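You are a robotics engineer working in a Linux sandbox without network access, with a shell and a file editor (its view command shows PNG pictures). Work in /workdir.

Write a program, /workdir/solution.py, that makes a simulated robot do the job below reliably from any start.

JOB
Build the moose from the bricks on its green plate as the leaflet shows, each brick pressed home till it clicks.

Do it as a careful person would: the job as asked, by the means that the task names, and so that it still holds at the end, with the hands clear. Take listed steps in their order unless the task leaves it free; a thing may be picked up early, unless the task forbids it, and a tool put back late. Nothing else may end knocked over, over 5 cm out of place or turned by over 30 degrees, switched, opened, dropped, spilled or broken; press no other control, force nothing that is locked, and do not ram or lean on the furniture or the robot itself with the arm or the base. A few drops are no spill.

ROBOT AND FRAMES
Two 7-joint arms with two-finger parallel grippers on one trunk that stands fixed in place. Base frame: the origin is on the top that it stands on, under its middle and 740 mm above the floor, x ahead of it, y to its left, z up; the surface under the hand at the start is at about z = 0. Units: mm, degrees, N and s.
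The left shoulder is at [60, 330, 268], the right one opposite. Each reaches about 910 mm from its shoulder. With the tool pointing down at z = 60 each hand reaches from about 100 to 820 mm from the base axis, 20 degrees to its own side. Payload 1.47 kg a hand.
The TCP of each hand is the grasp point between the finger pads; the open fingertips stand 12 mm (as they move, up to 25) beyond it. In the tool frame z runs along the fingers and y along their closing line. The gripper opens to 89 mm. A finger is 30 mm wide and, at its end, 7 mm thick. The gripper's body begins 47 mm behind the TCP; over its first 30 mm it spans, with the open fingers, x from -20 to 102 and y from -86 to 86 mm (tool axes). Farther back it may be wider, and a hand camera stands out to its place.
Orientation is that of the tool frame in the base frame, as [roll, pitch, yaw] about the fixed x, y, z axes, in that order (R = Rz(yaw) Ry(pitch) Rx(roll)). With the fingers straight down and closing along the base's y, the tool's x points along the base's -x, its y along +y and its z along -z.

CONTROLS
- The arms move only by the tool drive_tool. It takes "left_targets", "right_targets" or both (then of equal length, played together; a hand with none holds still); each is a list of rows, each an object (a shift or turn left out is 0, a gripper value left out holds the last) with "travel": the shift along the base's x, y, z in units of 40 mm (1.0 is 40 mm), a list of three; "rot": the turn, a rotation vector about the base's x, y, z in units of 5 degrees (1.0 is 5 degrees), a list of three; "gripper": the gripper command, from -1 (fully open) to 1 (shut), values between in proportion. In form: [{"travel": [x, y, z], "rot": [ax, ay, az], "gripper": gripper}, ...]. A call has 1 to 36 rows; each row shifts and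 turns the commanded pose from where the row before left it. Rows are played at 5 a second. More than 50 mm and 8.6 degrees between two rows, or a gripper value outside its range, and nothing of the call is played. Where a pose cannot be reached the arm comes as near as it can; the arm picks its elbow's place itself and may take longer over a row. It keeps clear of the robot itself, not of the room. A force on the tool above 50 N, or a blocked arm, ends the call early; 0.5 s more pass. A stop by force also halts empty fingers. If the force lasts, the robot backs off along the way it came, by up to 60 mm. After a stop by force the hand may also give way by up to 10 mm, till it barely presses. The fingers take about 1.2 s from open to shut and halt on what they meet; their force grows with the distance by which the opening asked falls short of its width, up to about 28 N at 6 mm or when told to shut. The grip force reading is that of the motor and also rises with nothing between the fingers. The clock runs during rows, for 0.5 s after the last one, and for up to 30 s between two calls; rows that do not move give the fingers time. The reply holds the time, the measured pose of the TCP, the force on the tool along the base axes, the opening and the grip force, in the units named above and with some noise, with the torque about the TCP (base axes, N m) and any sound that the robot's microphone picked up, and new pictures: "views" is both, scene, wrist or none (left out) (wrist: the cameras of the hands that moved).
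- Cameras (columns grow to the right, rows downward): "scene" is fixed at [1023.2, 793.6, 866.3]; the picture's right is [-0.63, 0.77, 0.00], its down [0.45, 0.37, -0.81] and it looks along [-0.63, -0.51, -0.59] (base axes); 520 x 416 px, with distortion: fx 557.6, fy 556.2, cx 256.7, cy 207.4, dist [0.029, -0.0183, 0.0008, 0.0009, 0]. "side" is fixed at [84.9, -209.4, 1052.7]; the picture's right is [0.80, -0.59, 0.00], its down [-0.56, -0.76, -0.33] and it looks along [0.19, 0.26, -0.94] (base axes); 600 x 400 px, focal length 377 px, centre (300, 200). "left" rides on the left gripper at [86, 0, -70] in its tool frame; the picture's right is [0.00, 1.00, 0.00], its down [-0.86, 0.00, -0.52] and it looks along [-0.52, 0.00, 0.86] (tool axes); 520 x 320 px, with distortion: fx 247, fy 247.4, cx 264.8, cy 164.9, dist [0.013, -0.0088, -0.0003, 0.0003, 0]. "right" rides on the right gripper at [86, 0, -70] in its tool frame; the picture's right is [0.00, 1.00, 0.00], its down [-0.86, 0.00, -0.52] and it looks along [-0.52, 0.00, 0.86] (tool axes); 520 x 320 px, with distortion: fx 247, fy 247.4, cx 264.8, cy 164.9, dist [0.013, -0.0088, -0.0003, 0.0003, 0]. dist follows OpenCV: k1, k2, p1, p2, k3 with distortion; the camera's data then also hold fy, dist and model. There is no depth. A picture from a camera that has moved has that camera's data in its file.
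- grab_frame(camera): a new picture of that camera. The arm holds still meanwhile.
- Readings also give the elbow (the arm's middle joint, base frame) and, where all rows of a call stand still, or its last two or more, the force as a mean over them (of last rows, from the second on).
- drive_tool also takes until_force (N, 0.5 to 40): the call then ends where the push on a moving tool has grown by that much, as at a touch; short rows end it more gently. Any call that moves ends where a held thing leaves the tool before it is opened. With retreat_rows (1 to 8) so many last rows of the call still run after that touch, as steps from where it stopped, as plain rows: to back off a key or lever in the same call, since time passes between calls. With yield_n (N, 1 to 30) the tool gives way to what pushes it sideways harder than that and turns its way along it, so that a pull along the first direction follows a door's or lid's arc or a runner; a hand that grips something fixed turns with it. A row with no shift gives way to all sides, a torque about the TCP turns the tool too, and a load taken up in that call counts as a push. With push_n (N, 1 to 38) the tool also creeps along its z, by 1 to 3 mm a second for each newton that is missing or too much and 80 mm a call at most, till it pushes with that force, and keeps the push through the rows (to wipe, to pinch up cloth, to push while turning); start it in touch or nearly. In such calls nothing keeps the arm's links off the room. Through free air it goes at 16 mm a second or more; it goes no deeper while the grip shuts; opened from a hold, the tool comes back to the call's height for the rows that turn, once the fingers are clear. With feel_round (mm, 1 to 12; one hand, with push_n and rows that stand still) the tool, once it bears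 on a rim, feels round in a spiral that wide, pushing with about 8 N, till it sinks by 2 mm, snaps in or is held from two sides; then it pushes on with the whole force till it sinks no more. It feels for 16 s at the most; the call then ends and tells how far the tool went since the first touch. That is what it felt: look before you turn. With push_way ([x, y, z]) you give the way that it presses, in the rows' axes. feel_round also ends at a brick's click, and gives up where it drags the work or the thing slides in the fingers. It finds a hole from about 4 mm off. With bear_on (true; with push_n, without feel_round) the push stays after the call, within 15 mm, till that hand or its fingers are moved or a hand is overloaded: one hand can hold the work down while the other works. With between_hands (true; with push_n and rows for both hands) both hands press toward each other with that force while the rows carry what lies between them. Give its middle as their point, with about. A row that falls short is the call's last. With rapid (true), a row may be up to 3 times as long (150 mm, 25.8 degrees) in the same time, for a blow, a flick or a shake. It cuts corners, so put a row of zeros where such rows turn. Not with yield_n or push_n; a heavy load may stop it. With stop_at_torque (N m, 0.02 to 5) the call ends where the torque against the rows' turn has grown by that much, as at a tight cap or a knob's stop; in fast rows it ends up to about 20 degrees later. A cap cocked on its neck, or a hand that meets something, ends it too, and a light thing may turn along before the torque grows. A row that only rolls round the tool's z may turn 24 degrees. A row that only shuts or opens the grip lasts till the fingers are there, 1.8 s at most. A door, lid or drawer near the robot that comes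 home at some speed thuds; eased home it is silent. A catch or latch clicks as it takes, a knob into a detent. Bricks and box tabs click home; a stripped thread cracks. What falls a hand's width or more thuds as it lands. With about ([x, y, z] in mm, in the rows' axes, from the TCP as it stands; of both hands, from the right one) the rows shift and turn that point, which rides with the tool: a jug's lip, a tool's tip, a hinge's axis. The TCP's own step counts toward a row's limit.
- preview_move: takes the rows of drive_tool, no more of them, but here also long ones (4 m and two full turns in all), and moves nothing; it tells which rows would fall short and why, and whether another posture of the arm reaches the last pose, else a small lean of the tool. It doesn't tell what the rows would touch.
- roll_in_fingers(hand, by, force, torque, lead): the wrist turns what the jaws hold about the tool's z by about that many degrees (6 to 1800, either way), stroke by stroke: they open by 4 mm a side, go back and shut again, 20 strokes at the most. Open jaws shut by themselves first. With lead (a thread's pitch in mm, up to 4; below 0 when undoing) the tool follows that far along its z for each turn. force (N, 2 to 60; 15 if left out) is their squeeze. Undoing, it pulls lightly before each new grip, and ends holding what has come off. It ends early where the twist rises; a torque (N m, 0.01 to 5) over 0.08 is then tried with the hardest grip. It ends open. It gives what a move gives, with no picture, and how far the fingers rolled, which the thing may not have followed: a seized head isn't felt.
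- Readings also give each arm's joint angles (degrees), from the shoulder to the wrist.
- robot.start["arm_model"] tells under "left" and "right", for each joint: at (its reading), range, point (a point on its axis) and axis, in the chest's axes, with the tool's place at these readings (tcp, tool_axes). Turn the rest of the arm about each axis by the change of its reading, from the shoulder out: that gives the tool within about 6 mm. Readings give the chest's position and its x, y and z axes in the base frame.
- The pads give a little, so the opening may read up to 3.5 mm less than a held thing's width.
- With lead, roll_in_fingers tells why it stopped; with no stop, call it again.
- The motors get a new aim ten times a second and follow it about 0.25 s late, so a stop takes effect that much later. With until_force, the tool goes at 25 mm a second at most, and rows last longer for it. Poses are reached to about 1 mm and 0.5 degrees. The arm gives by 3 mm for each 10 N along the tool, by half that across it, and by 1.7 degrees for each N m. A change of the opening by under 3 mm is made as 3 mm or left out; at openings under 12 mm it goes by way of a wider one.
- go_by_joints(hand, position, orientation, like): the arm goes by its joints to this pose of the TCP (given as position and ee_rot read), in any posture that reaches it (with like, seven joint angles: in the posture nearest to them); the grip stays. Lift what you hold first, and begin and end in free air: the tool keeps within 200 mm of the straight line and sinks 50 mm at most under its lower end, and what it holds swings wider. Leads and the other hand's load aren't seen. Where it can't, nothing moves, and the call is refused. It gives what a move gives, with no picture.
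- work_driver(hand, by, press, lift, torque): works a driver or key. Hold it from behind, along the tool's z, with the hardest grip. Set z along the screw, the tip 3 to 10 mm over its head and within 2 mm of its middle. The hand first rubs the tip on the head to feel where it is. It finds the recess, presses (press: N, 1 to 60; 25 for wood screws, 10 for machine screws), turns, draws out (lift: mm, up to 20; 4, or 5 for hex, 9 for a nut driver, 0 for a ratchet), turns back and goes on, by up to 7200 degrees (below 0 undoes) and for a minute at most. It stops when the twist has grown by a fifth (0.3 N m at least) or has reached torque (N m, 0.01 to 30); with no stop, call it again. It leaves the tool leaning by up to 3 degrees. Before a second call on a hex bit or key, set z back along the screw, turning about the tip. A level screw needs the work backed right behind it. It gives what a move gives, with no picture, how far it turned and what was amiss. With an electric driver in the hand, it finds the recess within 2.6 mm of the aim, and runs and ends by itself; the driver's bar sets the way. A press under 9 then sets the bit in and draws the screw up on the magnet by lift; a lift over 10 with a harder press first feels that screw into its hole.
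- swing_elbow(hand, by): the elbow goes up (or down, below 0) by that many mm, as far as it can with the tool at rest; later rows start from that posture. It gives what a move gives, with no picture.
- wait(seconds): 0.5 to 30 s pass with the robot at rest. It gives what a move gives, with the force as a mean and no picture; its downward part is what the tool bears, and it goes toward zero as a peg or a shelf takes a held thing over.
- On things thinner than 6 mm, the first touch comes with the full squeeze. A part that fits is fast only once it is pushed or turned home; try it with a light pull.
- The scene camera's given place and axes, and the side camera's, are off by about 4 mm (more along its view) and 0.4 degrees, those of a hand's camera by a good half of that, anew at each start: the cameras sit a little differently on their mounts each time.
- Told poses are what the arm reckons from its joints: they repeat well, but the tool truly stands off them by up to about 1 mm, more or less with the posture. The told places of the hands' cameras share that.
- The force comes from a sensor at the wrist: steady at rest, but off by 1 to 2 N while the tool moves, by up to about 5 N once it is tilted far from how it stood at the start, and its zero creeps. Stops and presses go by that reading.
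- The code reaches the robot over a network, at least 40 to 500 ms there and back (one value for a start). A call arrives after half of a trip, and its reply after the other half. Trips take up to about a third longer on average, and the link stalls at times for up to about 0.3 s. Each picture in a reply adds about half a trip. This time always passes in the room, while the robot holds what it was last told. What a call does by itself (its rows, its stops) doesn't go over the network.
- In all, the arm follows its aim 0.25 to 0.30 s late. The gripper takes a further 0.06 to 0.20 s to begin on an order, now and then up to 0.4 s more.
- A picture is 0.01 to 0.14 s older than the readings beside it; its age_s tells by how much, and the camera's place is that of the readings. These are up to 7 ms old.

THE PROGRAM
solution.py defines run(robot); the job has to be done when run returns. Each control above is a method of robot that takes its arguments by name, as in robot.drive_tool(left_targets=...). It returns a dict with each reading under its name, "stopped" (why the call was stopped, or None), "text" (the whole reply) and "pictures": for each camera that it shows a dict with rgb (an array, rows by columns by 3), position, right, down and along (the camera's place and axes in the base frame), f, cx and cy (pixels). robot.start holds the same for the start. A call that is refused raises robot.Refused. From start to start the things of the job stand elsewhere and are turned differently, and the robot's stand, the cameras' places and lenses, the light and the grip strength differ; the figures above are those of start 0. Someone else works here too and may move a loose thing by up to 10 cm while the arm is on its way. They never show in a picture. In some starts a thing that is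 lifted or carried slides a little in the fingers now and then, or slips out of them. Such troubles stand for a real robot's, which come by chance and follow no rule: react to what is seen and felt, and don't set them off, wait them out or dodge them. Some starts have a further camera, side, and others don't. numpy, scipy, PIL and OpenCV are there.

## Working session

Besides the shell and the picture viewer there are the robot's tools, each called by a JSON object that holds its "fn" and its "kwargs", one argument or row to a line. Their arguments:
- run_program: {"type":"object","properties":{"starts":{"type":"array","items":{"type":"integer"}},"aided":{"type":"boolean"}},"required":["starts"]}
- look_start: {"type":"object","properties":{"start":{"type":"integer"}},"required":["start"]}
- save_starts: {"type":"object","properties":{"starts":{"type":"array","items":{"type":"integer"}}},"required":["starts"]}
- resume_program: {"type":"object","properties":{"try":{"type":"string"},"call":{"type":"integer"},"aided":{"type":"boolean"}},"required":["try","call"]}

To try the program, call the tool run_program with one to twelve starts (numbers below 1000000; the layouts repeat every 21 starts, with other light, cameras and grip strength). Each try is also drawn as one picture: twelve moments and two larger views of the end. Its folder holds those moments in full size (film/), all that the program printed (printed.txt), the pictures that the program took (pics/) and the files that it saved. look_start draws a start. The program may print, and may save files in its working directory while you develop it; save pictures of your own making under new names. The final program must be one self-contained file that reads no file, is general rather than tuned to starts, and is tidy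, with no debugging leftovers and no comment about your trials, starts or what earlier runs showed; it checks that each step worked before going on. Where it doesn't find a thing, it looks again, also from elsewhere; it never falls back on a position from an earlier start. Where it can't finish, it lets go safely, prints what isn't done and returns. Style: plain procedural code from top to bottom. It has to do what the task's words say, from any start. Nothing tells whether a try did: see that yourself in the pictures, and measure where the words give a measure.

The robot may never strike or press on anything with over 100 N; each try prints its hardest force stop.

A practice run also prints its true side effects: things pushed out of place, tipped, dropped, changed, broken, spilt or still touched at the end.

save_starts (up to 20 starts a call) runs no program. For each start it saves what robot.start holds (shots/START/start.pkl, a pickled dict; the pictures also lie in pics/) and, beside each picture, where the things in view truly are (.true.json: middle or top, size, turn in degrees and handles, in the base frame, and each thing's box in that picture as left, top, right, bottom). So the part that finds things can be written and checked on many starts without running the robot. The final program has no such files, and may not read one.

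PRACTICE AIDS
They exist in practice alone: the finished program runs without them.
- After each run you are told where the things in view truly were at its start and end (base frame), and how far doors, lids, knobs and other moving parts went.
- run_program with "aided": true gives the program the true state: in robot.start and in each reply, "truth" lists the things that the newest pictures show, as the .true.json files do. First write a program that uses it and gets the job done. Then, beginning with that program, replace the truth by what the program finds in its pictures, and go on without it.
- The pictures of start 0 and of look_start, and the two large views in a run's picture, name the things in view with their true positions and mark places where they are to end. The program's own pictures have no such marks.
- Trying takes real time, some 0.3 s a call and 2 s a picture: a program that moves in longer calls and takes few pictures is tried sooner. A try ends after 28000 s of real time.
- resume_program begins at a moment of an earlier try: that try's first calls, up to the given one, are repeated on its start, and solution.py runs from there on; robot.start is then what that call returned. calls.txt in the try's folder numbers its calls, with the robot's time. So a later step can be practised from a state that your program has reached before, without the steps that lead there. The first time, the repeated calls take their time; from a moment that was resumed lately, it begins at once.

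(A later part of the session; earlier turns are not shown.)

{"fn": "run_program", "kwargs": {
  "starts": [42,43,44,45,46,47,48,49,50,10,53,62],
  "aided": true
}}

```text
start 42: the program ran to its end; ended at 866 s after 519 calls; force stops 0; side effects: none; picture: runs/018_start42/film.png
truly, at the start (base frame, mm): green base plate middle [164.0, -139.0, 12.0], turned 114.0 degrees; grey two-by-two brick middle [115.0, 194.0, 12.0], turned -123.0 degrees; grey two-by-two brick middle [182.0, -285.0, 16.0], turned 92.0 degrees; white two-by-two brick middle [454.0, -123.0, 21.0], turned -107.0 degrees; brown two-by-two brick middle [392.0, 45.0, 21.0], turned -43.0 degrees; brown two-by-two brick middle [284.0, -112.0, 21.0], turned 165.0 degrees; white two-by-two brick middle [386.0, 280.0, 21.0], turned -167.0 degrees; brown two-by-six brick middle [277.0, 375.0, 21.0], turned 78.0 degrees; yellow two-by-two brick middle [292.0, 483.0, 18.0], turned 90.0 degrees; brown two-by-three brick middle [255.0, 147.0, 21.0], turned -25.0 degrees; brown two-by-four brick middle [244.0, 44.0, 21.0], turned 6.0 degrees; brown two-by-two sloped brick middle [378.0, 333.0, 21.0], turned -118.0 degrees; brown two-by-four brick middle [430.0, -225.0, 21.0], turned -75.0 degrees; brown two-by-two brick middle [93.0, 89.0, 12.0], turned -154.0 degrees; black two-by-three sloped brick middle [376.0, -303.0, 21.0], turned -34.0 degrees; beige two-by-six building plate middle [277.0, -341.0, 14.0], turned -25.0 degrees
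truly, at the end (base frame, mm): green base plate middle [162.0, -139.0, 12.0], turned 115.0 degrees; grey two-by-two brick middle [196.0, -175.0, 27.0], turned -65.0 degrees; grey two-by-two brick middle [169.0, -117.0, 25.0], turned -155.0 degrees; white two-by-two brick middle [105.0, -94.0, 20.0], turned -65.0 degrees; brown two-by-two brick middle [194.0, -175.0, 46.0], turned -65.0 degrees; brown two-by-two brick middle [167.0, -117.0, 44.0], turned 115.0 degrees; white two-by-two brick middle [103.0, -94.0, 39.0], turned 115.0 degrees; brown two-by-six brick middle [179.0, -146.0, 64.0], turned -65.0 degrees; yellow two-by-two brick middle [102.0, -94.0, 58.0], turned -65.0 degrees; brown two-by-three brick middle [187.0, -168.0, 84.0], turned -65.0 degrees; brown two-by-four brick middle [164.0, -118.0, 82.0], turned -65.0 degrees; brown two-by-two sloped brick middle [176.0, -146.0, 103.0], turned -65.0 degrees; brown two-by-four brick middle [155.0, -103.0, 101.0], turned -65.0 degrees; brown two-by-two brick middle [160.0, -118.0, 121.0], turned -155.0 degrees; black two-by-three sloped brick middle [143.0, -81.0, 119.0], turned 115.0 degrees; beige two-by-six building plate middle [159.0, -118.0, 133.0], turned 25.0 degrees
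END built 19 joints 19 clock 865.5 real 1527 cpu 68 MB 266

start 43: the program ran to its end; ended at 1065 s after 639 calls; force stops 0; side effects: none; picture: runs/018_start43/film.png
truly, at the start (base frame, mm): green base plate middle [298.0, -123.0, 14.0], turned 91.0 degrees; grey two-by-two brick middle [177.0, -73.0, 21.0], turned 151.0 degrees; grey two-by-two brick middle [90.0, -233.0, 12.0], turned 123.0 degrees; white two-by-two brick middle [374.0, -299.0, 21.0], turned -4.0 degrees; brown two-by-two brick middle [361.0, 37.0, 21.0], turned -26.0 degrees; brown two-by-two brick middle [164.0, -400.0, 21.0], turned -169.0 degrees; white two-by-two brick middle [352.0, 124.0, 21.0], turned -2.0 degrees; brown two-by-six brick middle [221.0, 155.0, 21.0], turned -159.0 degrees; yellow two-by-two brick middle [32.0, 121.0, 12.0], turned -68.0 degrees; brown two-by-three brick middle [136.0, 197.0, 17.0], turned 93.0 degrees; brown two-by-four brick middle [-14.0, -211.0, 12.0], turned -87.0 degrees; brown two-by-two sloped brick middle [361.0, 185.0, 21.0], turned 54.0 degrees; brown two-by-four brick middle [340.0, -372.0, 21.0], turned 150.0 degrees; brown two-by-two brick middle [242.0, 7.0, 21.0], turned -38.0 degrees; black two-by-three sloped brick middle [313.0, -524.0, 21.0], turned -124.0 degrees; beige two-by-six building plate middle [212.0, -508.0, 14.0], turned -58.0 degrees
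truly, at the end (base frame, mm): green base plate middle [299.0, -120.0, 14.0], turned 93.0 degrees; grey two-by-two brick middle [317.0, -167.0, 27.0], turned 93.0 degrees; grey two-by-two brick middle [314.0, -103.0, 27.0], turned -177.0 degrees; white two-by-two brick middle [263.0, -58.0, 46.0], turned 3.0 degrees; brown two-by-two brick middle [317.0, -167.0, 46.0], turned -87.0 degrees; brown two-by-two brick middle [314.0, -103.0, 123.0], turned -177.0 degrees; white two-by-two brick middle [263.0, -58.0, 27.0], turned 3.0 degrees; brown two-by-six brick middle [315.0, -135.0, 66.0], turned -87.0 degrees; yellow two-by-two brick middle [263.0, -58.0, 66.0], turned -87.0 degrees; brown two-by-three brick middle [317.0, -159.0, 85.0], turned 93.0 degrees; brown two-by-four brick middle [313.0, -87.0, 104.0], turned -87.0 degrees; brown two-by-two sloped brick middle [315.0, -135.0, 104.0], turned -87.0 degrees; brown two-by-four brick middle [314.0, -103.0, 85.0], turned -87.0 degrees; brown two-by-two brick middle [314.0, -103.0, 46.0], turned -87.0 degrees; black two-by-three sloped brick middle [312.0, -63.0, 123.0], turned 93.0 degrees; beige two-by-six building plate middle [314.0, -103.0, 136.0], turned 3.0 degrees
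END built 19 joints 19 clock 1065.0 real 1700 cpu 88 MB 266

start 44: the program ran to its end; ended at 1074 s after 718 calls; force stops 0; side effects: none; picture: runs/018_start44/film.png
truly, at the start (base frame, mm): green base plate middle [302.0, 25.0, 14.0], turned 93.0 degrees; grey two-by-two brick middle [78.0, 169.0, 12.0], turned 41.0 degrees; grey two-by-two brick middle [256.0, -126.0, 21.0], turned -10.0 degrees; white two-by-two brick middle [459.0, -75.0, 21.0], turned -116.0 degrees; brown two-by-two brick middle [400.0, -130.0, 21.0], turned 115.0 degrees; brown two-by-two brick middle [209.0, -236.0, 21.0], turned -130.0 degrees; white two-by-two brick middle [455.0, 324.0, 21.0], turned 4.0 degrees; brown two-by-six brick middle [328.0, 310.0, 21.0], turned 48.0 degrees; yellow two-by-two brick middle [207.0, 4.0, 21.0], turned -3.0 degrees; brown two-by-three brick middle [313.0, 425.0, 18.0], turned 72.0 degrees; brown two-by-four brick middle [160.0, -73.0, 12.0], turned -107.0 degrees; brown two-by-two sloped brick middle [403.0, 307.0, 21.0], turned 101.0 degrees; brown two-by-four brick middle [378.0, -251.0, 21.0], turned -69.0 degrees; brown two-by-two brick middle [233.0, 359.0, 21.0], turned 61.0 degrees; black two-by-three sloped brick middle [372.0, -423.0, 21.0], turned 169.0 degrees; beige two-by-six building plate middle [237.0, -350.0, 14.0], turned 102.0 degrees
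truly, at the end (base frame, mm): green base plate middle [298.0, 23.0, 14.0], turned 94.0 degrees; grey two-by-two brick middle [313.0, 40.0, 28.0], turned 4.0 degrees; grey two-by-two brick middle [317.0, -23.0, 28.0], turned 4.0 degrees; white two-by-two brick middle [261.0, 85.0, 46.0], turned -86.0 degrees; brown two-by-two brick middle [317.0, -23.0, 47.0], turned 94.0 degrees; brown two-by-two brick middle [311.0, 40.0, 124.0], turned -85.0 degrees; white two-by-two brick middle [261.0, 85.0, 27.0], turned -86.0 degrees; brown two-by-six brick middle [315.0, 8.0, 66.0], turned -86.0 degrees; yellow two-by-two brick middle [261.0, 85.0, 66.0], turned 4.0 degrees; brown two-by-three brick middle [316.0, -15.0, 85.0], turned -86.0 degrees; brown two-by-four brick middle [311.0, 56.0, 104.0], turned -86.0 degrees; brown two-by-two sloped brick middle [314.0, 8.0, 104.0], turned -86.0 degrees; brown two-by-four brick middle [312.0, 40.0, 85.0], turned -86.0 degrees; brown two-by-two brick middle [312.0, 40.0, 47.0], turned 4.0 degrees; black two-by-three sloped brick middle [308.0, 80.0, 124.0], turned 94.0 degrees; beige two-by-six building plate middle [311.0, 40.0, 136.0], turned 5.0 degrees
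Not done: 3 of the pieces on the model did not click.
END built 19 joints 16 clock 1074.3 real 1706 cpu 104 MB 266

start 45: the program ran to its end; ended at 932 s after 631 calls; force stops 0; side effects: none; picture: runs/018_start45/film.png
truly, at the start (base frame, mm): green base plate middle [348.0, 127.0, 14.0], turned 91.0 degrees; grey two-by-two brick middle [187.0, 520.0, 17.0], turned -178.0 degrees; grey two-by-two brick middle [115.0, 142.0, 12.0], turned -136.0 degrees; white two-by-two brick middle [359.0, -34.0, 21.0], turned -77.0 degrees; brown two-by-two brick middle [452.0, 27.0, 21.0], turned -52.0 degrees; brown two-by-two brick middle [256.0, 129.0, 21.0], turned 170.0 degrees; white two-by-two brick middle [440.0, 523.0, 21.0], turned 93.0 degrees; brown two-by-six brick middle [291.0, 426.0, 21.0], turned 59.0 degrees; yellow two-by-two brick middle [214.0, 407.0, 21.0], turned 91.0 degrees; brown two-by-three brick middle [344.0, 333.0, 21.0], turned -11.0 degrees; brown two-by-four brick middle [153.0, 16.0, 12.0], turned -31.0 degrees; brown two-by-two sloped brick middle [384.0, 557.0, 21.0], turned 64.0 degrees; brown two-by-four brick middle [395.0, -106.0, 21.0], turned 29.0 degrees; brown two-by-two brick middle [187.0, 202.0, 17.0], turned -122.0 degrees; black two-by-three sloped brick middle [451.0, -187.0, 21.0], turned 100.0 degrees; beige two-by-six building plate middle [335.0, -262.0, 14.0], turned -179.0 degrees
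truly, at the end (base frame, mm): green base plate middle [344.0, 128.0, 14.0], turned 91.0 degrees; grey two-by-two brick middle [360.0, 144.0, 27.0], turned 91.0 degrees; grey two-by-two brick middle [361.0, 80.0, 27.0], turned -89.0 degrees; white two-by-two brick middle [311.0, 191.0, 46.0], turned -89.0 degrees; brown two-by-two brick middle [361.0, 80.0, 46.0], turned -89.0 degrees; brown two-by-two brick middle [360.0, 144.0, 46.0], turned -179.0 degrees; white two-by-two brick middle [311.0, 191.0, 27.0], turned 1.0 degrees; brown two-by-six brick middle [361.0, 112.0, 66.0], turned -89.0 degrees; yellow two-by-two brick middle [311.0, 191.0, 66.0], turned 91.0 degrees; brown two-by-three brick middle [361.0, 88.0, 85.0], turned -89.0 degrees; brown two-by-four brick middle [360.0, 160.0, 104.0], turned -89.0 degrees; brown two-by-two sloped brick middle [361.0, 112.0, 104.0], turned -89.0 degrees; brown two-by-four brick middle [360.0, 144.0, 85.0], turned 91.0 degrees; brown two-by-two brick middle [360.0, 144.0, 123.0], turned -89.0 degrees; black two-by-three sloped brick middle [360.0, 184.0, 123.0], turned 91.0 degrees; beige two-by-six building plate middle [360.0, 144.0, 136.0], turned -179.0 degrees
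END built 19 joints 19 clock 932.0 real 1527 cpu 100 MB 265

start 46: the program ran to its end; ended at 1907 s after 890 calls; force stops 0; side effects: none; picture: runs/018_start46/film.png
truly, at the start (base frame, mm): green base plate middle [318.0, 68.0, 14.0], turned 169.0 degrees; grey two-by-two brick middle [92.0, 63.0, 12.0], turned -124.0 degrees; grey two-by-two brick middle [163.0, 142.0, 12.0], turned 98.0 degrees; white two-by-two brick middle [408.0, -107.0, 21.0], turned 45.0 degrees; brown two-by-two brick middle [357.0, 213.0, 21.0], turned -90.0 degrees; brown two-by-two brick middle [145.0, -45.0, 12.0], turned -127.0 degrees; white two-by-two brick middle [435.0, 402.0, 21.0], turned 35.0 degrees; brown two-by-six brick middle [296.0, 374.0, 21.0], turned -89.0 degrees; yellow two-by-two brick middle [226.0, 347.0, 21.0], turned 35.0 degrees; brown two-by-three brick middle [226.0, 206.0, 21.0], turned 162.0 degrees; brown two-by-four brick middle [135.0, -203.0, 12.0], turned -94.0 degrees; brown two-by-two sloped brick middle [357.0, 338.0, 21.0], turned -175.0 degrees; brown two-by-four brick middle [405.0, -208.0, 21.0], turned -144.0 degrees; brown two-by-two brick middle [139.0, 200.0, 12.0], turned 39.0 degrees; black two-by-three sloped brick middle [376.0, -310.0, 21.0], turned -78.0 degrees; beige two-by-six building plate middle [300.0, -381.0, 14.0], turned 105.0 degrees
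truly, at the end (base frame, mm): green base plate middle [318.0, 72.0, 14.0], turned 171.0 degrees; grey two-by-two brick middle [368.0, 80.0, 27.0], turned 171.0 degrees; grey two-by-two brick middle [305.0, 90.0, 27.0], turned 81.0 degrees; white two-by-two brick middle [250.0, 50.0, 27.0], turned 81.0 degrees; brown two-by-two brick middle [305.0, 91.0, 123.0], turned -99.0 degrees; brown two-by-two brick middle [368.0, 80.0, 46.0], turned -99.0 degrees; white two-by-two brick middle [250.0, 50.0, 46.0], turned -9.0 degrees; brown two-by-six brick middle [336.0, 85.0, 66.0], turned 171.0 degrees; yellow two-by-two brick middle [250.0, 50.0, 66.0], turned -9.0 degrees; brown two-by-three brick middle [360.0, 82.0, 85.0], turned 171.0 degrees; brown two-by-four brick middle [305.0, 90.0, 85.0], turned -9.0 degrees; brown two-by-two sloped brick middle [336.0, 86.0, 104.0], turned -9.0 degrees; brown two-by-four brick middle [289.0, 93.0, 104.0], turned 171.0 degrees; brown two-by-two brick middle [305.0, 90.0, 46.0], turned -9.0 degrees; black two-by-three sloped brick middle [265.0, 97.0, 123.0], turned 171.0 degrees; beige two-by-six building plate middle [304.0, 89.0, 140.0], turned -99.0 degrees
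Not done: the beige slope piece is not on the model.
Not done: the beige slope piece is not on the model.
Not done: the beige round piece is not on the model.
Not done: the beige round piece is not on the model.
END built 15 joints 15 clock 1906.6 real 2612 cpu 311 MB 266

start 47: the program ran to its end; ended at 1194 s after 723 calls; force stops 0; side effects: none; picture: runs/018_start47/film.png
truly, at the start (base frame, mm): green base plate middle [310.0, -84.0, 14.0], turned -178.0 degrees; grey two-by-two brick middle [104.0, 48.0, 12.0], turned -39.0 degrees; grey two-by-two brick middle [186.0, -357.0, 17.0], turned -101.0 degrees; white two-by-two brick middle [357.0, -191.0, 21.0], turned 147.0 degrees; brown two-by-two brick middle [446.0, -113.0, 21.0], turned 166.0 degrees; brown two-by-two brick middle [251.0, 1.0, 21.0], turned -161.0 degrees; white two-by-two brick middle [374.0, 182.0, 21.0], turned -18.0 degrees; brown two-by-six brick middle [15.0, 220.0, 12.0], turned 135.0 degrees; yellow two-by-two brick middle [145.0, -10.0, 12.0], turned 165.0 degrees; brown two-by-three brick middle [324.0, 53.0, 21.0], turned 53.0 degrees; brown two-by-four brick middle [118.0, -182.0, 12.0], turned 137.0 degrees; brown two-by-two sloped brick middle [395.0, 347.0, 21.0], turned -73.0 degrees; brown two-by-four brick middle [429.0, -341.0, 21.0], turned 43.0 degrees; brown two-by-two brick middle [277.0, 137.0, 21.0], turned -91.0 degrees; black two-by-three sloped brick middle [373.0, -435.0, 21.0], turned -159.0 degrees; beige two-by-six building plate middle [288.0, -415.0, 14.0], turned 91.0 degrees
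truly, at the end (base frame, mm): green base plate middle [306.0, -66.0, 14.0], turned -178.0 degrees; grey two-by-two brick middle [258.0, -84.0, 27.0], turned -88.0 degrees; grey two-by-two brick middle [322.0, -82.0, 27.0], turned -88.0 degrees; white two-by-two brick middle [368.0, -32.0, 46.0], turned -178.0 degrees; brown two-by-two brick middle [322.0, -81.0, 123.0], turned -178.0 degrees; brown two-by-two brick middle [322.0, -82.0, 46.0], turned -178.0 degrees; white two-by-two brick middle [368.0, -32.0, 27.0], turned -88.0 degrees; brown two-by-six brick middle [290.0, -83.0, 66.0], turned 2.0 degrees; yellow two-by-two brick middle [368.0, -32.0, 66.0], turned -178.0 degrees; brown two-by-three brick middle [266.0, -84.0, 85.0], turned 2.0 degrees; brown two-by-four brick middle [322.0, -81.0, 85.0], turned -178.0 degrees; brown two-by-two sloped brick middle [290.0, -83.0, 104.0], turned -178.0 degrees; brown two-by-four brick middle [338.0, -81.0, 104.0], turned 2.0 degrees; brown two-by-two brick middle [258.0, -84.0, 46.0], turned -88.0 degrees; black two-by-three sloped brick middle [362.0, -79.0, 123.0], turned 2.0 degrees; beige two-by-six building plate middle [323.0, -82.0, 140.0], turned -88.0 degrees
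Not done: 2 of the pieces on the model did not click.
END built 19 joints 17 clock 1193.8 real 1718 cpu 88 MB 265

start 48: the program ran to its end; ended at 1277 s after 821 calls; force stops 0; side effects: none; picture: runs/018_start48/film.png
truly, at the start (base frame, mm): green base plate middle [347.0, -143.0, 14.0], turned 91.0 degrees; grey two-by-two brick middle [327.0, -13.0, 21.0], turned -159.0 degrees; grey two-by-two brick middle [233.0, -443.0, 21.0], turned 125.0 degrees; white two-by-two brick middle [446.0, -262.0, 21.0], turned 73.0 degrees; brown two-by-two brick middle [416.0, 7.0, 21.0], turned 113.0 degrees; brown two-by-two brick middle [154.0, -308.0, 12.0], turned 109.0 degrees; white two-by-two brick middle [386.0, 147.0, 21.0], turned 154.0 degrees; brown two-by-six brick middle [164.0, 147.0, 17.0], turned 172.0 degrees; yellow two-by-two brick middle [183.0, 14.0, 16.0], turned -164.0 degrees; brown two-by-three brick middle [248.0, -32.0, 21.0], turned -10.0 degrees; brown two-by-four brick middle [127.0, -151.0, 12.0], turned -22.0 degrees; brown two-by-two sloped brick middle [446.0, 220.0, 21.0], turned -8.0 degrees; brown two-by-four brick middle [435.0, -456.0, 21.0], turned -89.0 degrees; brown two-by-two brick middle [296.0, 102.0, 21.0], turned -62.0 degrees; black two-by-three sloped brick middle [368.0, -427.0, 21.0], turned 170.0 degrees; beige two-by-six building plate middle [256.0, -535.0, 14.0], turned 40.0 degrees
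truly, at the end (base frame, mm): green base plate middle [338.0, -147.0, 14.0], turned 89.0 degrees; grey two-by-two brick middle [355.0, -132.0, 27.0], turned 179.0 degrees; grey two-by-two brick middle [353.0, -196.0, 27.0], turned 179.0 degrees; white two-by-two brick middle [308.0, -83.0, 46.0], turned 89.0 degrees; brown two-by-two brick middle [353.0, -196.0, 46.0], turned 89.0 degrees; brown two-by-two brick middle [354.0, -132.0, 123.0], turned 89.0 degrees; white two-by-two brick middle [308.0, -83.0, 27.0], turned 89.0 degrees; brown two-by-six brick middle [354.0, -164.0, 66.0], turned 89.0 degrees; yellow two-by-two brick middle [308.0, -83.0, 66.0], turned 179.0 degrees; brown two-by-three brick middle [353.0, -188.0, 85.0], turned 89.0 degrees; brown two-by-four brick middle [355.0, -116.0, 104.0], turned -91.0 degrees; brown two-by-two sloped brick middle [354.0, -164.0, 104.0], turned -91.0 degrees; brown two-by-four brick middle [354.0, -132.0, 85.0], turned 89.0 degrees; brown two-by-two brick middle [355.0, -132.0, 46.0], turned -91.0 degrees; black two-by-three sloped brick middle [355.0, -92.0, 123.0], turned 89.0 degrees; beige two-by-six building plate middle [354.0, -132.0, 136.0], turned 179.0 degrees
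Not done: the beige round piece is not on the model.
Not done: the beige round piece is not on the model.
END built 17 joints 17 clock 1277.2 real 1998 cpu 111 MB 265

start 49: the program ran to its end; ended at 788 s after 581 calls; force stops 0; side effects: none; picture: runs/018_start49/film.png
truly, at the start (base frame, mm): green base plate middle [348.0, 27.0, 14.0], turned 91.0 degrees; grey two-by-two brick middle [253.0, -69.0, 21.0], turned 126.0 degrees; grey two-by-two brick middle [244.0, 5.0, 21.0], turned -22.0 degrees; white two-by-two brick middle [435.0, -153.0, 21.0], turned 49.0 degrees; brown two-by-two brick middle [400.0, 149.0, 21.0], turned -160.0 degrees; brown two-by-two brick middle [50.0, -113.0, 12.0], turned 3.0 degrees; white two-by-two brick middle [427.0, 457.0, 21.0], turned -146.0 degrees; brown two-by-six brick middle [180.0, 396.0, 18.0], turned -55.0 degrees; yellow two-by-two brick middle [76.0, 106.0, 12.0], turned 126.0 degrees; brown two-by-three brick middle [293.0, 390.0, 21.0], turned 178.0 degrees; brown two-by-four brick middle [148.0, -251.0, 12.0], turned -15.0 degrees; brown two-by-two sloped brick middle [441.0, 301.0, 21.0], turned -122.0 degrees; brown two-by-four brick middle [358.0, -201.0, 21.0], turned 93.0 degrees; brown two-by-two brick middle [150.0, 150.0, 12.0], turned -140.0 degrees; black two-by-three sloped brick middle [382.0, -305.0, 21.0], turned -119.0 degrees; beige two-by-six building plate middle [150.0, -75.0, 5.0], turned -108.0 degrees
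truly, at the end (base frame, mm): green base plate middle [351.0, 28.0, 14.0], turned 92.0 degrees; grey two-by-two brick middle [369.0, -20.0, 27.0], turned 92.0 degrees; grey two-by-two brick middle [366.0, 44.0, 27.0], turned 2.0 degrees; white two-by-two brick middle [317.0, 91.0, 27.0], turned 92.0 degrees; brown two-by-two brick middle [369.0, -20.0, 46.0], turned -178.0 degrees; brown two-by-two brick middle [366.0, 44.0, 46.0], turned 92.0 degrees; white two-by-two brick middle [317.0, 91.0, 46.0], turned -178.0 degrees; brown two-by-six brick middle [367.0, 12.0, 66.0], turned -88.0 degrees; yellow two-by-two brick middle [317.0, 91.0, 66.0], turned -178.0 degrees; brown two-by-three brick middle [368.0, -12.0, 85.0], turned 92.0 degrees; brown two-by-four brick middle [366.0, 44.0, 85.0], turned 92.0 degrees; brown two-by-two sloped brick middle [367.0, 13.0, 104.0], turned -88.0 degrees; brown two-by-four brick middle [366.0, 60.0, 104.0], turned 92.0 degrees; brown two-by-two brick middle [366.0, 45.0, 123.0], turned -178.0 degrees; black two-by-three sloped brick middle [365.0, 85.0, 123.0], turned 92.0 degrees; beige two-by-six building plate middle [366.0, 45.0, 136.0], turned 2.0 degrees
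END built 19 joints 19 clock 787.7 real 1439 cpu 65 MB 266

start 50: the program ran to its end; ended at 937 s after 638 calls; force stops 0; side effects: none; picture: runs/018_start50/film.png
truly, at the start (base frame, mm): green base plate middle [348.0, -23.0, 14.0], turned 91.0 degrees; grey two-by-two brick middle [106.0, -108.0, 12.0], turned -64.0 degrees; grey two-by-two brick middle [233.0, -237.0, 21.0], turned 103.0 degrees; white two-by-two brick middle [413.0, -189.0, 21.0], turned -11.0 degrees; brown two-by-two brick middle [432.0, -11.0, 21.0], turned 31.0 degrees; brown two-by-two brick middle [136.0, -174.0, 12.0], turned -51.0 degrees; white two-by-two brick middle [400.0, 410.0, 21.0], turned 2.0 degrees; brown two-by-six brick middle [261.0, 278.0, 21.0], turned 38.0 degrees; yellow two-by-two brick middle [132.0, 176.0, 12.0], turned -73.0 degrees; brown two-by-three brick middle [50.0, 177.0, 12.0], turned -9.0 degrees; brown two-by-four brick middle [230.0, -68.0, 21.0], turned 80.0 degrees; brown two-by-two sloped brick middle [455.0, 328.0, 21.0], turned -35.0 degrees; brown two-by-four brick middle [404.0, -420.0, 21.0], turned 135.0 degrees; brown two-by-two brick middle [42.0, 241.0, 12.0], turned 55.0 degrees; black two-by-three sloped brick middle [437.0, -332.0, 21.0], turned 102.0 degrees; beige two-by-six building plate middle [337.0, -344.0, 14.0], turned 172.0 degrees
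truly, at the end (base frame, mm): green base plate middle [342.0, -25.0, 14.0], turned 91.0 degrees; grey two-by-two brick middle [358.0, -9.0, 27.0], turned 1.0 degrees; grey two-by-two brick middle [359.0, -73.0, 27.0], turned 91.0 degrees; white two-by-two brick middle [309.0, 38.0, 27.0], turned 1.0 degrees; brown two-by-two brick middle [358.0, -9.0, 46.0], turned 1.0 degrees; brown two-by-two brick middle [359.0, -73.0, 46.0], turned 91.0 degrees; white two-by-two brick middle [309.0, 38.0, 46.0], turned -89.0 degrees; brown two-by-six brick middle [358.0, -41.0, 66.0], turned -89.0 degrees; yellow two-by-two brick middle [309.0, 38.0, 66.0], turned -179.0 degrees; brown two-by-three brick middle [359.0, -65.0, 85.0], turned -89.0 degrees; brown two-by-four brick middle [358.0, -9.0, 85.0], turned 91.0 degrees; brown two-by-two sloped brick middle [358.0, -41.0, 104.0], turned -89.0 degrees; brown two-by-four brick middle [357.0, 7.0, 104.0], turned -89.0 degrees; brown two-by-two brick middle [358.0, -9.0, 123.0], turned -179.0 degrees; black two-by-three sloped brick middle [357.0, 31.0, 123.0], turned 91.0 degrees; beige two-by-six building plate middle [358.0, -9.0, 136.0], turned -179.0 degrees
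END built 19 joints 19 clock 936.7 real 1460 cpu 83 MB 265

start 10: the program ran to its end; ended at 806 s after 605 calls; force stops 0; side effects: none; picture: runs/018_start10/film.png
truly, at the start (base frame, mm): green base plate middle [298.0, -23.0, 14.0], turned 91.0 degrees; grey two-by-two brick middle [205.0, 406.0, 21.0], turned -47.0 degrees; grey two-by-two brick middle [254.0, -392.0, 21.0], turned -137.0 degrees; white two-by-two brick middle [369.0, 106.0, 21.0], turned -56.0 degrees; brown two-by-two brick middle [307.0, 163.0, 21.0], turned -90.0 degrees; brown two-by-two brick middle [152.0, 38.0, 21.0], turned -71.0 degrees; white two-by-two brick middle [365.0, 229.0, 21.0], turned 34.0 degrees; brown two-by-six brick middle [84.0, 132.0, 12.0], turned -113.0 degrees; yellow two-by-two brick middle [255.0, 112.0, 21.0], turned -140.0 degrees; brown two-by-three brick middle [181.0, 120.0, 21.0], turned 173.0 degrees; brown two-by-four brick middle [133.0, -96.0, 16.0], turned 91.0 degrees; brown two-by-two sloped brick middle [408.0, 326.0, 21.0], turned -116.0 degrees; brown two-by-four brick middle [327.0, -307.0, 21.0], turned -129.0 degrees; brown two-by-two brick middle [-11.0, 235.0, 12.0], turned 133.0 degrees; black two-by-three sloped brick middle [404.0, -339.0, 21.0], turned 142.0 degrees; beige two-by-six building plate middle [3.0, -133.0, 5.0], turned -85.0 degrees
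truly, at the end (base frame, mm): green base plate middle [293.0, -20.0, 14.0], turned 90.0 degrees; grey two-by-two brick middle [309.0, -3.0, 27.0], turned -180.0 degrees; grey two-by-two brick middle [309.0, -67.0, 27.0], turned -90.0 degrees; white two-by-two brick middle [261.0, 44.0, 46.0], turned -90.0 degrees; brown two-by-two brick middle [309.0, -3.0, 123.0], turned -90.0 degrees; brown two-by-two brick middle [309.0, -67.0, 46.0], turned -90.0 degrees; white two-by-two brick middle [261.0, 44.0, 27.0], turned 0.0 degrees; brown two-by-six brick middle [309.0, -35.0, 66.0], turned -90.0 degrees; yellow two-by-two brick middle [261.0, 44.0, 66.0], turned -180.0 degrees; brown two-by-three brick middle [309.0, -59.0, 85.0], turned 90.0 degrees; brown two-by-four brick middle [309.0, 13.0, 104.0], turned 90.0 degrees; brown two-by-two sloped brick middle [309.0, -35.0, 104.0], turned -90.0 degrees; brown two-by-four brick middle [309.0, -3.0, 85.0], turned -90.0 degrees; brown two-by-two brick middle [309.0, -3.0, 46.0], turned 90.0 degrees; black two-by-three sloped brick middle [309.0, 37.0, 123.0], turned 90.0 degrees; beige two-by-six building plate middle [309.0, -3.0, 136.0], turned 0.0 degrees
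END built 19 joints 19 clock 806.4 real 1385 cpu 55 MB 266

start 53: the program ran to its end; ended at 1092 s after 599 calls; force stops 0; side effects: none; picture: runs/018_start53/film.png
truly, at the start (base frame, mm): green base plate middle [270.0, 21.0, 14.0], turned -69.0 degrees; grey two-by-two brick middle [61.0, 223.0, 12.0], turned 28.0 degrees; grey two-by-two brick middle [87.0, -153.0, 12.0], turned 61.0 degrees; white two-by-two brick middle [314.0, -232.0, 21.0], turned 150.0 degrees; brown two-by-two brick middle [388.0, -27.0, 21.0], turned -120.0 degrees; brown two-by-two brick middle [198.0, -225.0, 21.0], turned -144.0 degrees; white two-by-two brick middle [345.0, 246.0, 21.0], turned 46.0 degrees; brown two-by-six brick middle [86.0, 33.0, 12.0], turned -89.0 degrees; yellow two-by-two brick middle [22.0, 91.0, 12.0], turned -7.0 degrees; brown two-by-three brick middle [245.0, 420.0, 18.0], turned 150.0 degrees; brown two-by-four brick middle [217.0, -381.0, 21.0], turned 49.0 degrees; brown two-by-two sloped brick middle [311.0, 354.0, 21.0], turned -92.0 degrees; brown two-by-four brick middle [386.0, -246.0, 21.0], turned -176.0 degrees; brown two-by-two brick middle [260.0, 272.0, 21.0], turned -20.0 degrees; black two-by-three sloped brick middle [331.0, -408.0, 21.0], turned 23.0 degrees; beige two-by-six building plate middle [276.0, -303.0, 14.0], turned -164.0 degrees
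truly, at the end (base frame, mm): green base plate middle [270.0, 21.0, 14.0], turned -69.0 degrees; grey two-by-two brick middle [302.0, -18.0, 27.0], turned -69.0 degrees; grey two-by-two brick middle [87.0, -153.0, 12.0], turned 61.0 degrees; white two-by-two brick middle [314.0, -232.0, 21.0], turned 150.0 degrees; brown two-by-two brick middle [388.0, -27.0, 21.0], turned -120.0 degrees; brown two-by-two brick middle [198.0, -225.0, 21.0], turned -144.0 degrees; white two-by-two brick middle [345.0, 246.0, 21.0], turned 46.0 degrees; brown two-by-six brick middle [86.0, 33.0, 12.0], turned -89.0 degrees; yellow two-by-two brick middle [22.0, 91.0, 12.0], turned -7.0 degrees; brown two-by-three brick middle [245.0, 420.0, 18.0], turned 150.0 degrees; brown two-by-four brick middle [217.0, -381.0, 21.0], turned 49.0 degrees; brown two-by-two sloped brick middle [311.0, 354.0, 21.0], turned -92.0 degrees; brown two-by-four brick middle [386.0, -246.0, 21.0], turned -176.0 degrees; brown two-by-two brick middle [260.0, 272.0, 21.0], turned -20.0 degrees; black two-by-three sloped brick middle [331.0, -408.0, 21.0], turned 22.0 degrees; beige two-by-six building plate middle [276.0, -303.0, 14.0], turned -165.0 degrees
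Not done: the grey 2x2 piece is not on the model.
Not done: the white 2x2 piece is not on the model.
Not done: the brown 2x2 piece is not on the model.
Not done: the brown 2x2 piece is not on the model.
Not done: the white 2x2 piece is not on the model.
Not done: the brown 2x6 piece is not on the model.
Not done: the yellow 2x2 piece is not on the model.
Not done: the brown 2x3 piece is not on the model.
Not done: the brown 2x4 piece is not on the model.
Not done: the brown slope piece is not on the model.
Not done: the brown 2x4 piece is not on the model.
Not done: the brown 2x2 piece is not on the model.
Not done: the black long slope piece is not on the model.
Not done: the beige flat piece is not on the model.
Not done: the beige slope piece is not on the model.
Not done: the beige slope piece is not on the model.
Not done: the beige round piece is not on the model.
Not done: the beige round piece is not on the model.
END built 1 joints 1 clock 1091.5 real 1288 cpu 147 MB 265

start 62: the program ran to its end; ended at 1054 s after 634 calls; force stops 0; side effects: none; picture: runs/018_start62/film.png
truly, at the start (base frame, mm): green base plate middle [299.0, 37.0, 14.0], turned -176.0 degrees; grey two-by-two brick middle [269.0, 131.0, 21.0], turned -176.0 degrees; grey two-by-two brick middle [273.0, -388.0, 21.0], turned -110.0 degrees; white two-by-two brick middle [395.0, -125.0, 21.0], turned -27.0 degrees; brown two-by-two brick middle [418.0, 169.0, 21.0], turned -130.0 degrees; brown two-by-two brick middle [291.0, -55.0, 21.0], turned -99.0 degrees; white two-by-two brick middle [455.0, 303.0, 21.0], turned 103.0 degrees; brown two-by-six brick middle [234.0, 422.0, 21.0], turned 90.0 degrees; yellow two-by-two brick middle [194.0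, 212.0, 19.0], turned -122.0 degrees; brown two-by-three brick middle [355.0, 267.0, 21.0], turned 36.0 degrees; brown two-by-four brick middle [237.0, -88.0, 21.0], turned 81.0 degrees; brown two-by-two sloped brick middle [418.0, 447.0, 17.0], turned -1.0 degrees; brown two-by-four brick middle [358.0, -397.0, 21.0], turned 50.0 degrees; brown two-by-two brick middle [340.0, 452.0, 17.0], turned -40.0 degrees; black two-by-three sloped brick middle [448.0, -337.0, 21.0], turned 50.0 degrees; beige two-by-six building plate middle [98.0, -87.0, 5.0], turned 70.0 degrees
truly, at the end (base frame, mm): green base plate middle [298.0, 40.0, 14.0], turned -177.0 degrees; grey two-by-two brick middle [315.0, 24.0, 27.0], turned -177.0 degrees; grey two-by-two brick middle [251.0, 21.0, 27.0], turned 3.0 degrees; white two-by-two brick middle [361.0, 75.0, 27.0], turned 3.0 degrees; brown two-by-two brick middle [251.0, 21.0, 46.0], turned -177.0 degrees; brown two-by-two brick middle [315.0, 24.0, 46.0], turned -87.0 degrees; white two-by-two brick middle [361.0, 75.0, 46.0], turned 93.0 degrees; brown two-by-six brick middle [283.0, 23.0, 66.0], turned 3.0 degrees; yellow two-by-two brick middle [361.0, 75.0, 66.0], turned -87.0 degrees; brown two-by-three brick middle [259.0, 22.0, 85.0], turned 3.0 degrees; brown two-by-four brick middle [331.0, 25.0, 104.0], turned -177.0 degrees; brown two-by-two sloped brick middle [283.0, 23.0, 104.0], turned -177.0 degrees; brown two-by-four brick middle [315.0, 24.0, 85.0], turned 3.0 degrees; brown two-by-two brick middle [315.0, 24.0, 123.0], turned -87.0 degrees; black two-by-three sloped brick middle [355.0, 26.0, 123.0], turned 3.0 degrees; beige two-by-six building plate middle [315.0, 24.0, 136.0], turned 93.0 degrees
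Not done: the beige slope piece is not on the model.
Not done: the beige round piece is not on the model.
Not done: the beige round piece is not on the model.
Not done: 1 of the pieces on the model did not click.
END built 16 joints 15 clock 1053.9 real 1484 cpu 111 MB 266
```

```bash
cd /workdir/runs && for s in 44 47; do echo "=== $s"; sed -n '/^14 beige/,$p' 018_start$s/log.txt | grep -v "^  model\|^  seen\|   piece" | cut -c1-260 | head -60; done
```

```text
=== 44
14 beige flat [ 237. -350. 9.] right 1.7 t 628.8 1112
  load [-0.3 0.1 -0.1 0. -0.2 -0.1] 0.49
  push 2.4/7 from [-0.3 -0.1] drift [0.4 0.3] [-0.9 -2. ]
  unwind right [144.3, -20.2, -83.3, 123.2, -23.2, 61.4, 69.5]
  push 1.4/7(0.02) 0.1/10(-0.02) CLICK from [0. 0.4] drift [-0.2 -0.2] [-0.8 0.1]
   no l [487 -89 32 -77 0 0 0] 0 row 13: meet the other arm; short by 42.0 mm and 6.0 de
15 beige slope [ 68. -156. 0.] right 2.8 t 681.4 1178
  load [ 0.7 -0.1 -0.2 0. 0.9 -0. ] 0.53
   ['heard: pop']
  push 4.0/8(0.01) 2.6/6(-0.01) POP from [-0.4 0.2] drift [-0.1 -0.2] [0.3 0.1]
  unwind right [156.1, -58.4, -78.6, 114.0, -56.6, 86.6, 88.3]
  push 0.2/4(-0.03) CLICK from [0.1 0.5] drift [-1.3 -0.9] [-1.3 -1.3]
16 beige slope [419. 238. 9.] left -1.8 t 741.1 1244
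  load [-0.6 -0.1 -0.6 -0. -0.2 0. ] 0.36
   ['heard: pop']
  push 3.3/7(0.02) 1.9/8(0.02) POP from [-0.3 -0.3] drift [-0.3 0.3] [-0.7 -0.9]
  push 2.4/7(0.01) 1.5/12(-0.00) CLICK 0.3/16(0.03) -1.0/20(0.21) CLICK -1.3/25(0.12) -1.8/29(0.12) CLICK from [-0.7 -0.1] drift [-0.9 0.4] [-1.7 1. ]
17 beige round [221. 98. 9.] left 0.2 t 779.8 1308
  shut 15.6 18.7 [ 0.2 -0.3 -0.2]
  load [-0.7 -0.2 -0.1 -0. -0.1 -0. ] 0.42
  push 4.4/4(0.05) 4.2/6(0.00) from [-0.1 -0.3] drift [0.6 0.4] [0.7 0.1]
  load [ 0.3 0. -0.1 -0. -0.1 -0. ] 0.45
  bearing [ 0.3 0.3 4.2 -0.1 0.1 0.2] [-0.1 0. 0.1 -0. -0. -0. ]
   ['heard: pop']
  push 4.2/4(0.03) 3.9/5(-0.00) 3.9/5(-0.03) POP from [0.4 0.1] drift [-0.3 0.3] [1.2 0.6]
  load [ 0.3 -0.2 -0.1 -0. -0.1 -0. ] 0.48
  bearing [-0.2 0. 4.2 -0.1 0.1 -0.2] [ 0.3 -0. -0.2 -0. -0. -0. ]
  push 3.8/4(-0.03) 3.5/5(-0.05) 3.0/6(-0.07) 2.9/6(-0.08) 2.6/6(-0.08) 2.5/6(-0.10) from [-0.1 -0. ] drift [0.7 0.2] [1.7 1.6]
  push 1.1/5(0.07) 0.1/10(0.08) CLICK from [-0.2 0.9] drift [-0.2 -0.3] [-1.3 0.6]
18 beige round [157. 26. 0.] left -1.4 t 827.8 1395
  load [-0.7 -0.5 -0.2 -0. -0. 0. ] 0.45
  push 4.2/4(-0.00) 4.1/6(-0.00) from [ 0.4 -0.5] drift [-0.7 0.4] [-0.4 0.4]
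  load [ 0. 0.4 -0.1 0. -0.4 0. ] 0.46
  bearing [-0.8 0. 4.2 -0.2 0.1 -0.2] [ 0.1 0. 0. 0. -0. 0. ]
   ['heard: pop']
  push 4.2/5(0.07) 4.2/6(0.04) POP from [-0.2 -0.4] drift [-0.1 0.2] [-0.4 0.3]
  load [ 0. -0.2 -0.1 0. -0.3 0. ] 0.44
  bearing [-0.4 -0.1 4.2 0.2 -0.2 0.2] [-0. -0. 0.1 0. -0. -0. ]
  push 4.0/4(0.05) 4.0/6(0.06) 2.7/5(0.07) 2.7/6(0.11) 2.4/8(0.08) from [0. 0.4] drift [-1.2 -0.1] [-1.6 0.7]
  push 2.2/6(0.05) 1.3/11(0.08) 0.7/15(0.18) 0.1/20(0.20) CLICK -0.3/24(0.10) -0.5/25r(0.18) -2.1/22r(0.68) -6.6/18(-0.52) from [ 0.4 -0.3] drift [0.1 1.4] [1.7 0.4]
   ['heard: pop, click']
  push 1.2/5(0.07) 0.7/11(0.17) 0.1/15(0.25) -0.7/21(0.13) -1.0/22(0.06) -1.2/25(0.06) -1.2/25r(-0.03) -1.3/26r(0.07) -3.8/19r(-0.51) CLICK -6.1/22(-0.05) POP, CLICK from [-0.3 -0.2] drift [1.4 1.2] [5.3 0.1]
   ['heard: pop, pop']
  found model [132.6 -36.9 0.6 0.1 0.2 -93.3] -0.17 v99
  found model [116.9 71.4 -0.5 -0.1 -0.1 5.5] -0.19 v103
  found model [ 104.8 39.6 1.2 -0.5 -0.3 -174.8] -0.18 v107
  found model [ 105.9 36.1 1.5 -0.5 -0. -173.7] -0.19 v111
  found model [ 106. 36.4 1.5 -0.5 -0.1 -173.3] -0.18 v114
END built 19 joints 16 clock 1074.3 real 1706 cpu 104 MB 266
=== 47
14 beige flat [ 288. -415. 9.] right -0.6 t 669.7 1081
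  load [-0.3 0.2 -0.6 0. 0. -0.1] 0.51
  push 2.1/8 from [0.2 0.3] drift [ 0.1 -0.7] [-0.8 -1.7]
  push 1.2/4(-0.03) 0.1/8(-0.04) CLICK from [-0.4 -0.4] drift [ 0.3 -0.7] [-0.5 -1.9]
15 beige slope [387. 244. 9.] left -0.7 t 714.0 1142
  stopped left stopped in row 8 (left hand): the held thing left the tool; the commanded pose is now the  [ 78.2 185. -99. 0.1 -0.1 44.7]
  LOST [406. 50. 130.]
  loose 3 [('slope', [411, 107, 9], 1.0, 0.42)] missing []
15 beige slope [ 100. -105. 0.] left 0.5 t 747.5 1175
  load [ 0.3 -0. -0.2 -0. 1.2 0. ] 0.54
   ['heard: pop']
  push 3.0/5(0.07) 2.8/8(0.03) 1.2/9(0.02) POP from [0.5 0.3] drift [-1. -0.8] [-0.6 -1.1]
  push 1.1/5(0.11) 0.7/9(0.10) 0.6/16(0.21) CLICK from [ 0.2 -0. ] drift [-0.2 0.6] [-0.3 2.9]
16 beige slope [411. 107. 9.] right 0.4 t 802.6 1245
  load [-0.1 0.2 -0.1 0. 1.2 -0. ] 0.52
   ['heard: pop']
  push 3.3/6(-0.04) 2.4/8(-0.02) POP from [ 0.3 -0.2] drift [-0.4 0.9] [-0.4 0.5]
  unwind right [-65.8, 37.6, 120.0, 136.1, -34.8, 68.8, -18.1]
  push 2.5/9(-0.11) CLICK 1.9/14(-0.06) -0.2/17(-0.10) -1.0/22(-0.07) CLICK -1.4/27(-0.20) CLICK from [-0.9 0.3] drift [-0.3 -0.5] [-1.2 -1.9]
17 beige round [113. 144. 0.] right -1.3 t 855.8 1323
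  shut 15.6 18.2 [-0.1 -0.5 0.5]
  load [-0.6 0.4 -0. 0. 0.6 -0. ] 0.42
  push 2.9/2(-0.01) 2.1/3(0.03) 0.5/3(0.03) from [ 0.1 -0.3] drift [-0.3 -0.1] [-1.2 -0.5]
18 beige round [189. 73. 0.] right -2.0 t 882.7 1361
  shut 15.6 19.8 [-0.2 -0.4 0.4]
  load [-0.7 0.2 0. 0. 0.8 -0. ] 0.41
  push 4.1/4(0.00) 4.1/6(-0.01) from [ 0.1 -0.1] drift [0.3 0.5] [-1.4 -0.4]
  load [-0. -0.2 -0.1 -0. 0.5 0. ] [ 0.22 -0.19 0.03 -0.2 -0.26 -0.43]
  bearing [ 0.2 0.7 4.2 0.1 -0. 0.1] [-0.1 -0.1 -0. 0. 0. 0. ]
  push 3.6/4(0.02) 3.6/4(0.06) 3.5/6(0.04) from [ 0.1 -0.2] drift [-0.4 0.3] [-1.2 -0.2]
  load [ 0.6 -0.1 -0.1 0. 0.5 -0. ] [ 0.24 -0.08 0.11 0.07 -0.19 -0.39]
  bearing [ 0.2 0.2 4.2 -0.1 0. 0.2] [ 0.3 -0.1 -0.6 0. 0. -0. ]
   ['heard: pop']
  push 4.0/5(-0.01) 3.5/5(0.00) POP from [ 0.4 -0.2] drift [-0.8 0.8] [-1.6 -0.2]
  load [ 0.1 0. -0.2 0. 0.7 -0. ] [ 0.28 -0.22 0.18 0.05 -0.2 -0.43]
  bearing [-1. -0.1 4.2 0.1 -0.1 0.4] [ 0.2 0. -0.4 0. 0. -0. ]
   ['heard: pop']
  push 4.1/5(-0.04) 3.7/6(-0.03) 3.6/6(-0.04) POP from [0.6 0.5] drift [0.2 0.6] [-0.4 0.1]
  load [-0.1 0.1 -0.2 0. 0.3 -0. ] [ 0.26 -0.22 -0.1 -0.21 -0.23 -0.3 ]
  bearing [ 0.5 0.3 4.2 0.1 -0.1 0.8] [ 0.2 0.1 -0.4 0. 0. -0. ]
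  push 3.8/4(0.01) 3.8/6(0.09) 3.0/6(0.03) 2.7/7(0.10) from [-0.9 -0.5] drift [0. 0.5] [-0.6 1.9]
  push 0.3/5(-0.10) CLICK -0.2/11(-0.14) -0.9/15(-0.30) CLICK -3.1/20(-0.72) -4.9/20(-0.71) from [-0.3 -0.6] drift [-0.5 -2.6] [-0.1 -7. ]
   ['heard: thud']
  found model [206.7 81.3 -2. 0.5 -0.1 -86.7] -0.10 v94
  found model [ 75.6 -99.8 2.1 0.3 0.1 93.3] -0.18 v98
  found model [129.3 118.4 -0.1 -0. -0.2 2. ] -0.20 v102
  found model [207.5 91.8 -2.5 0.3 -0.5 -87.9] -0.12 v106
  found model [ 76.7 104.8 0.7 0. 0.5 -86.9] -0.18 v110
  found model [ 76.4 105.3 0.6 0.1 0.7 -86.8] -0.18 v113
END built 19 joints 17 clock 1193.8 real 1718 cpu 88 MB 265
```

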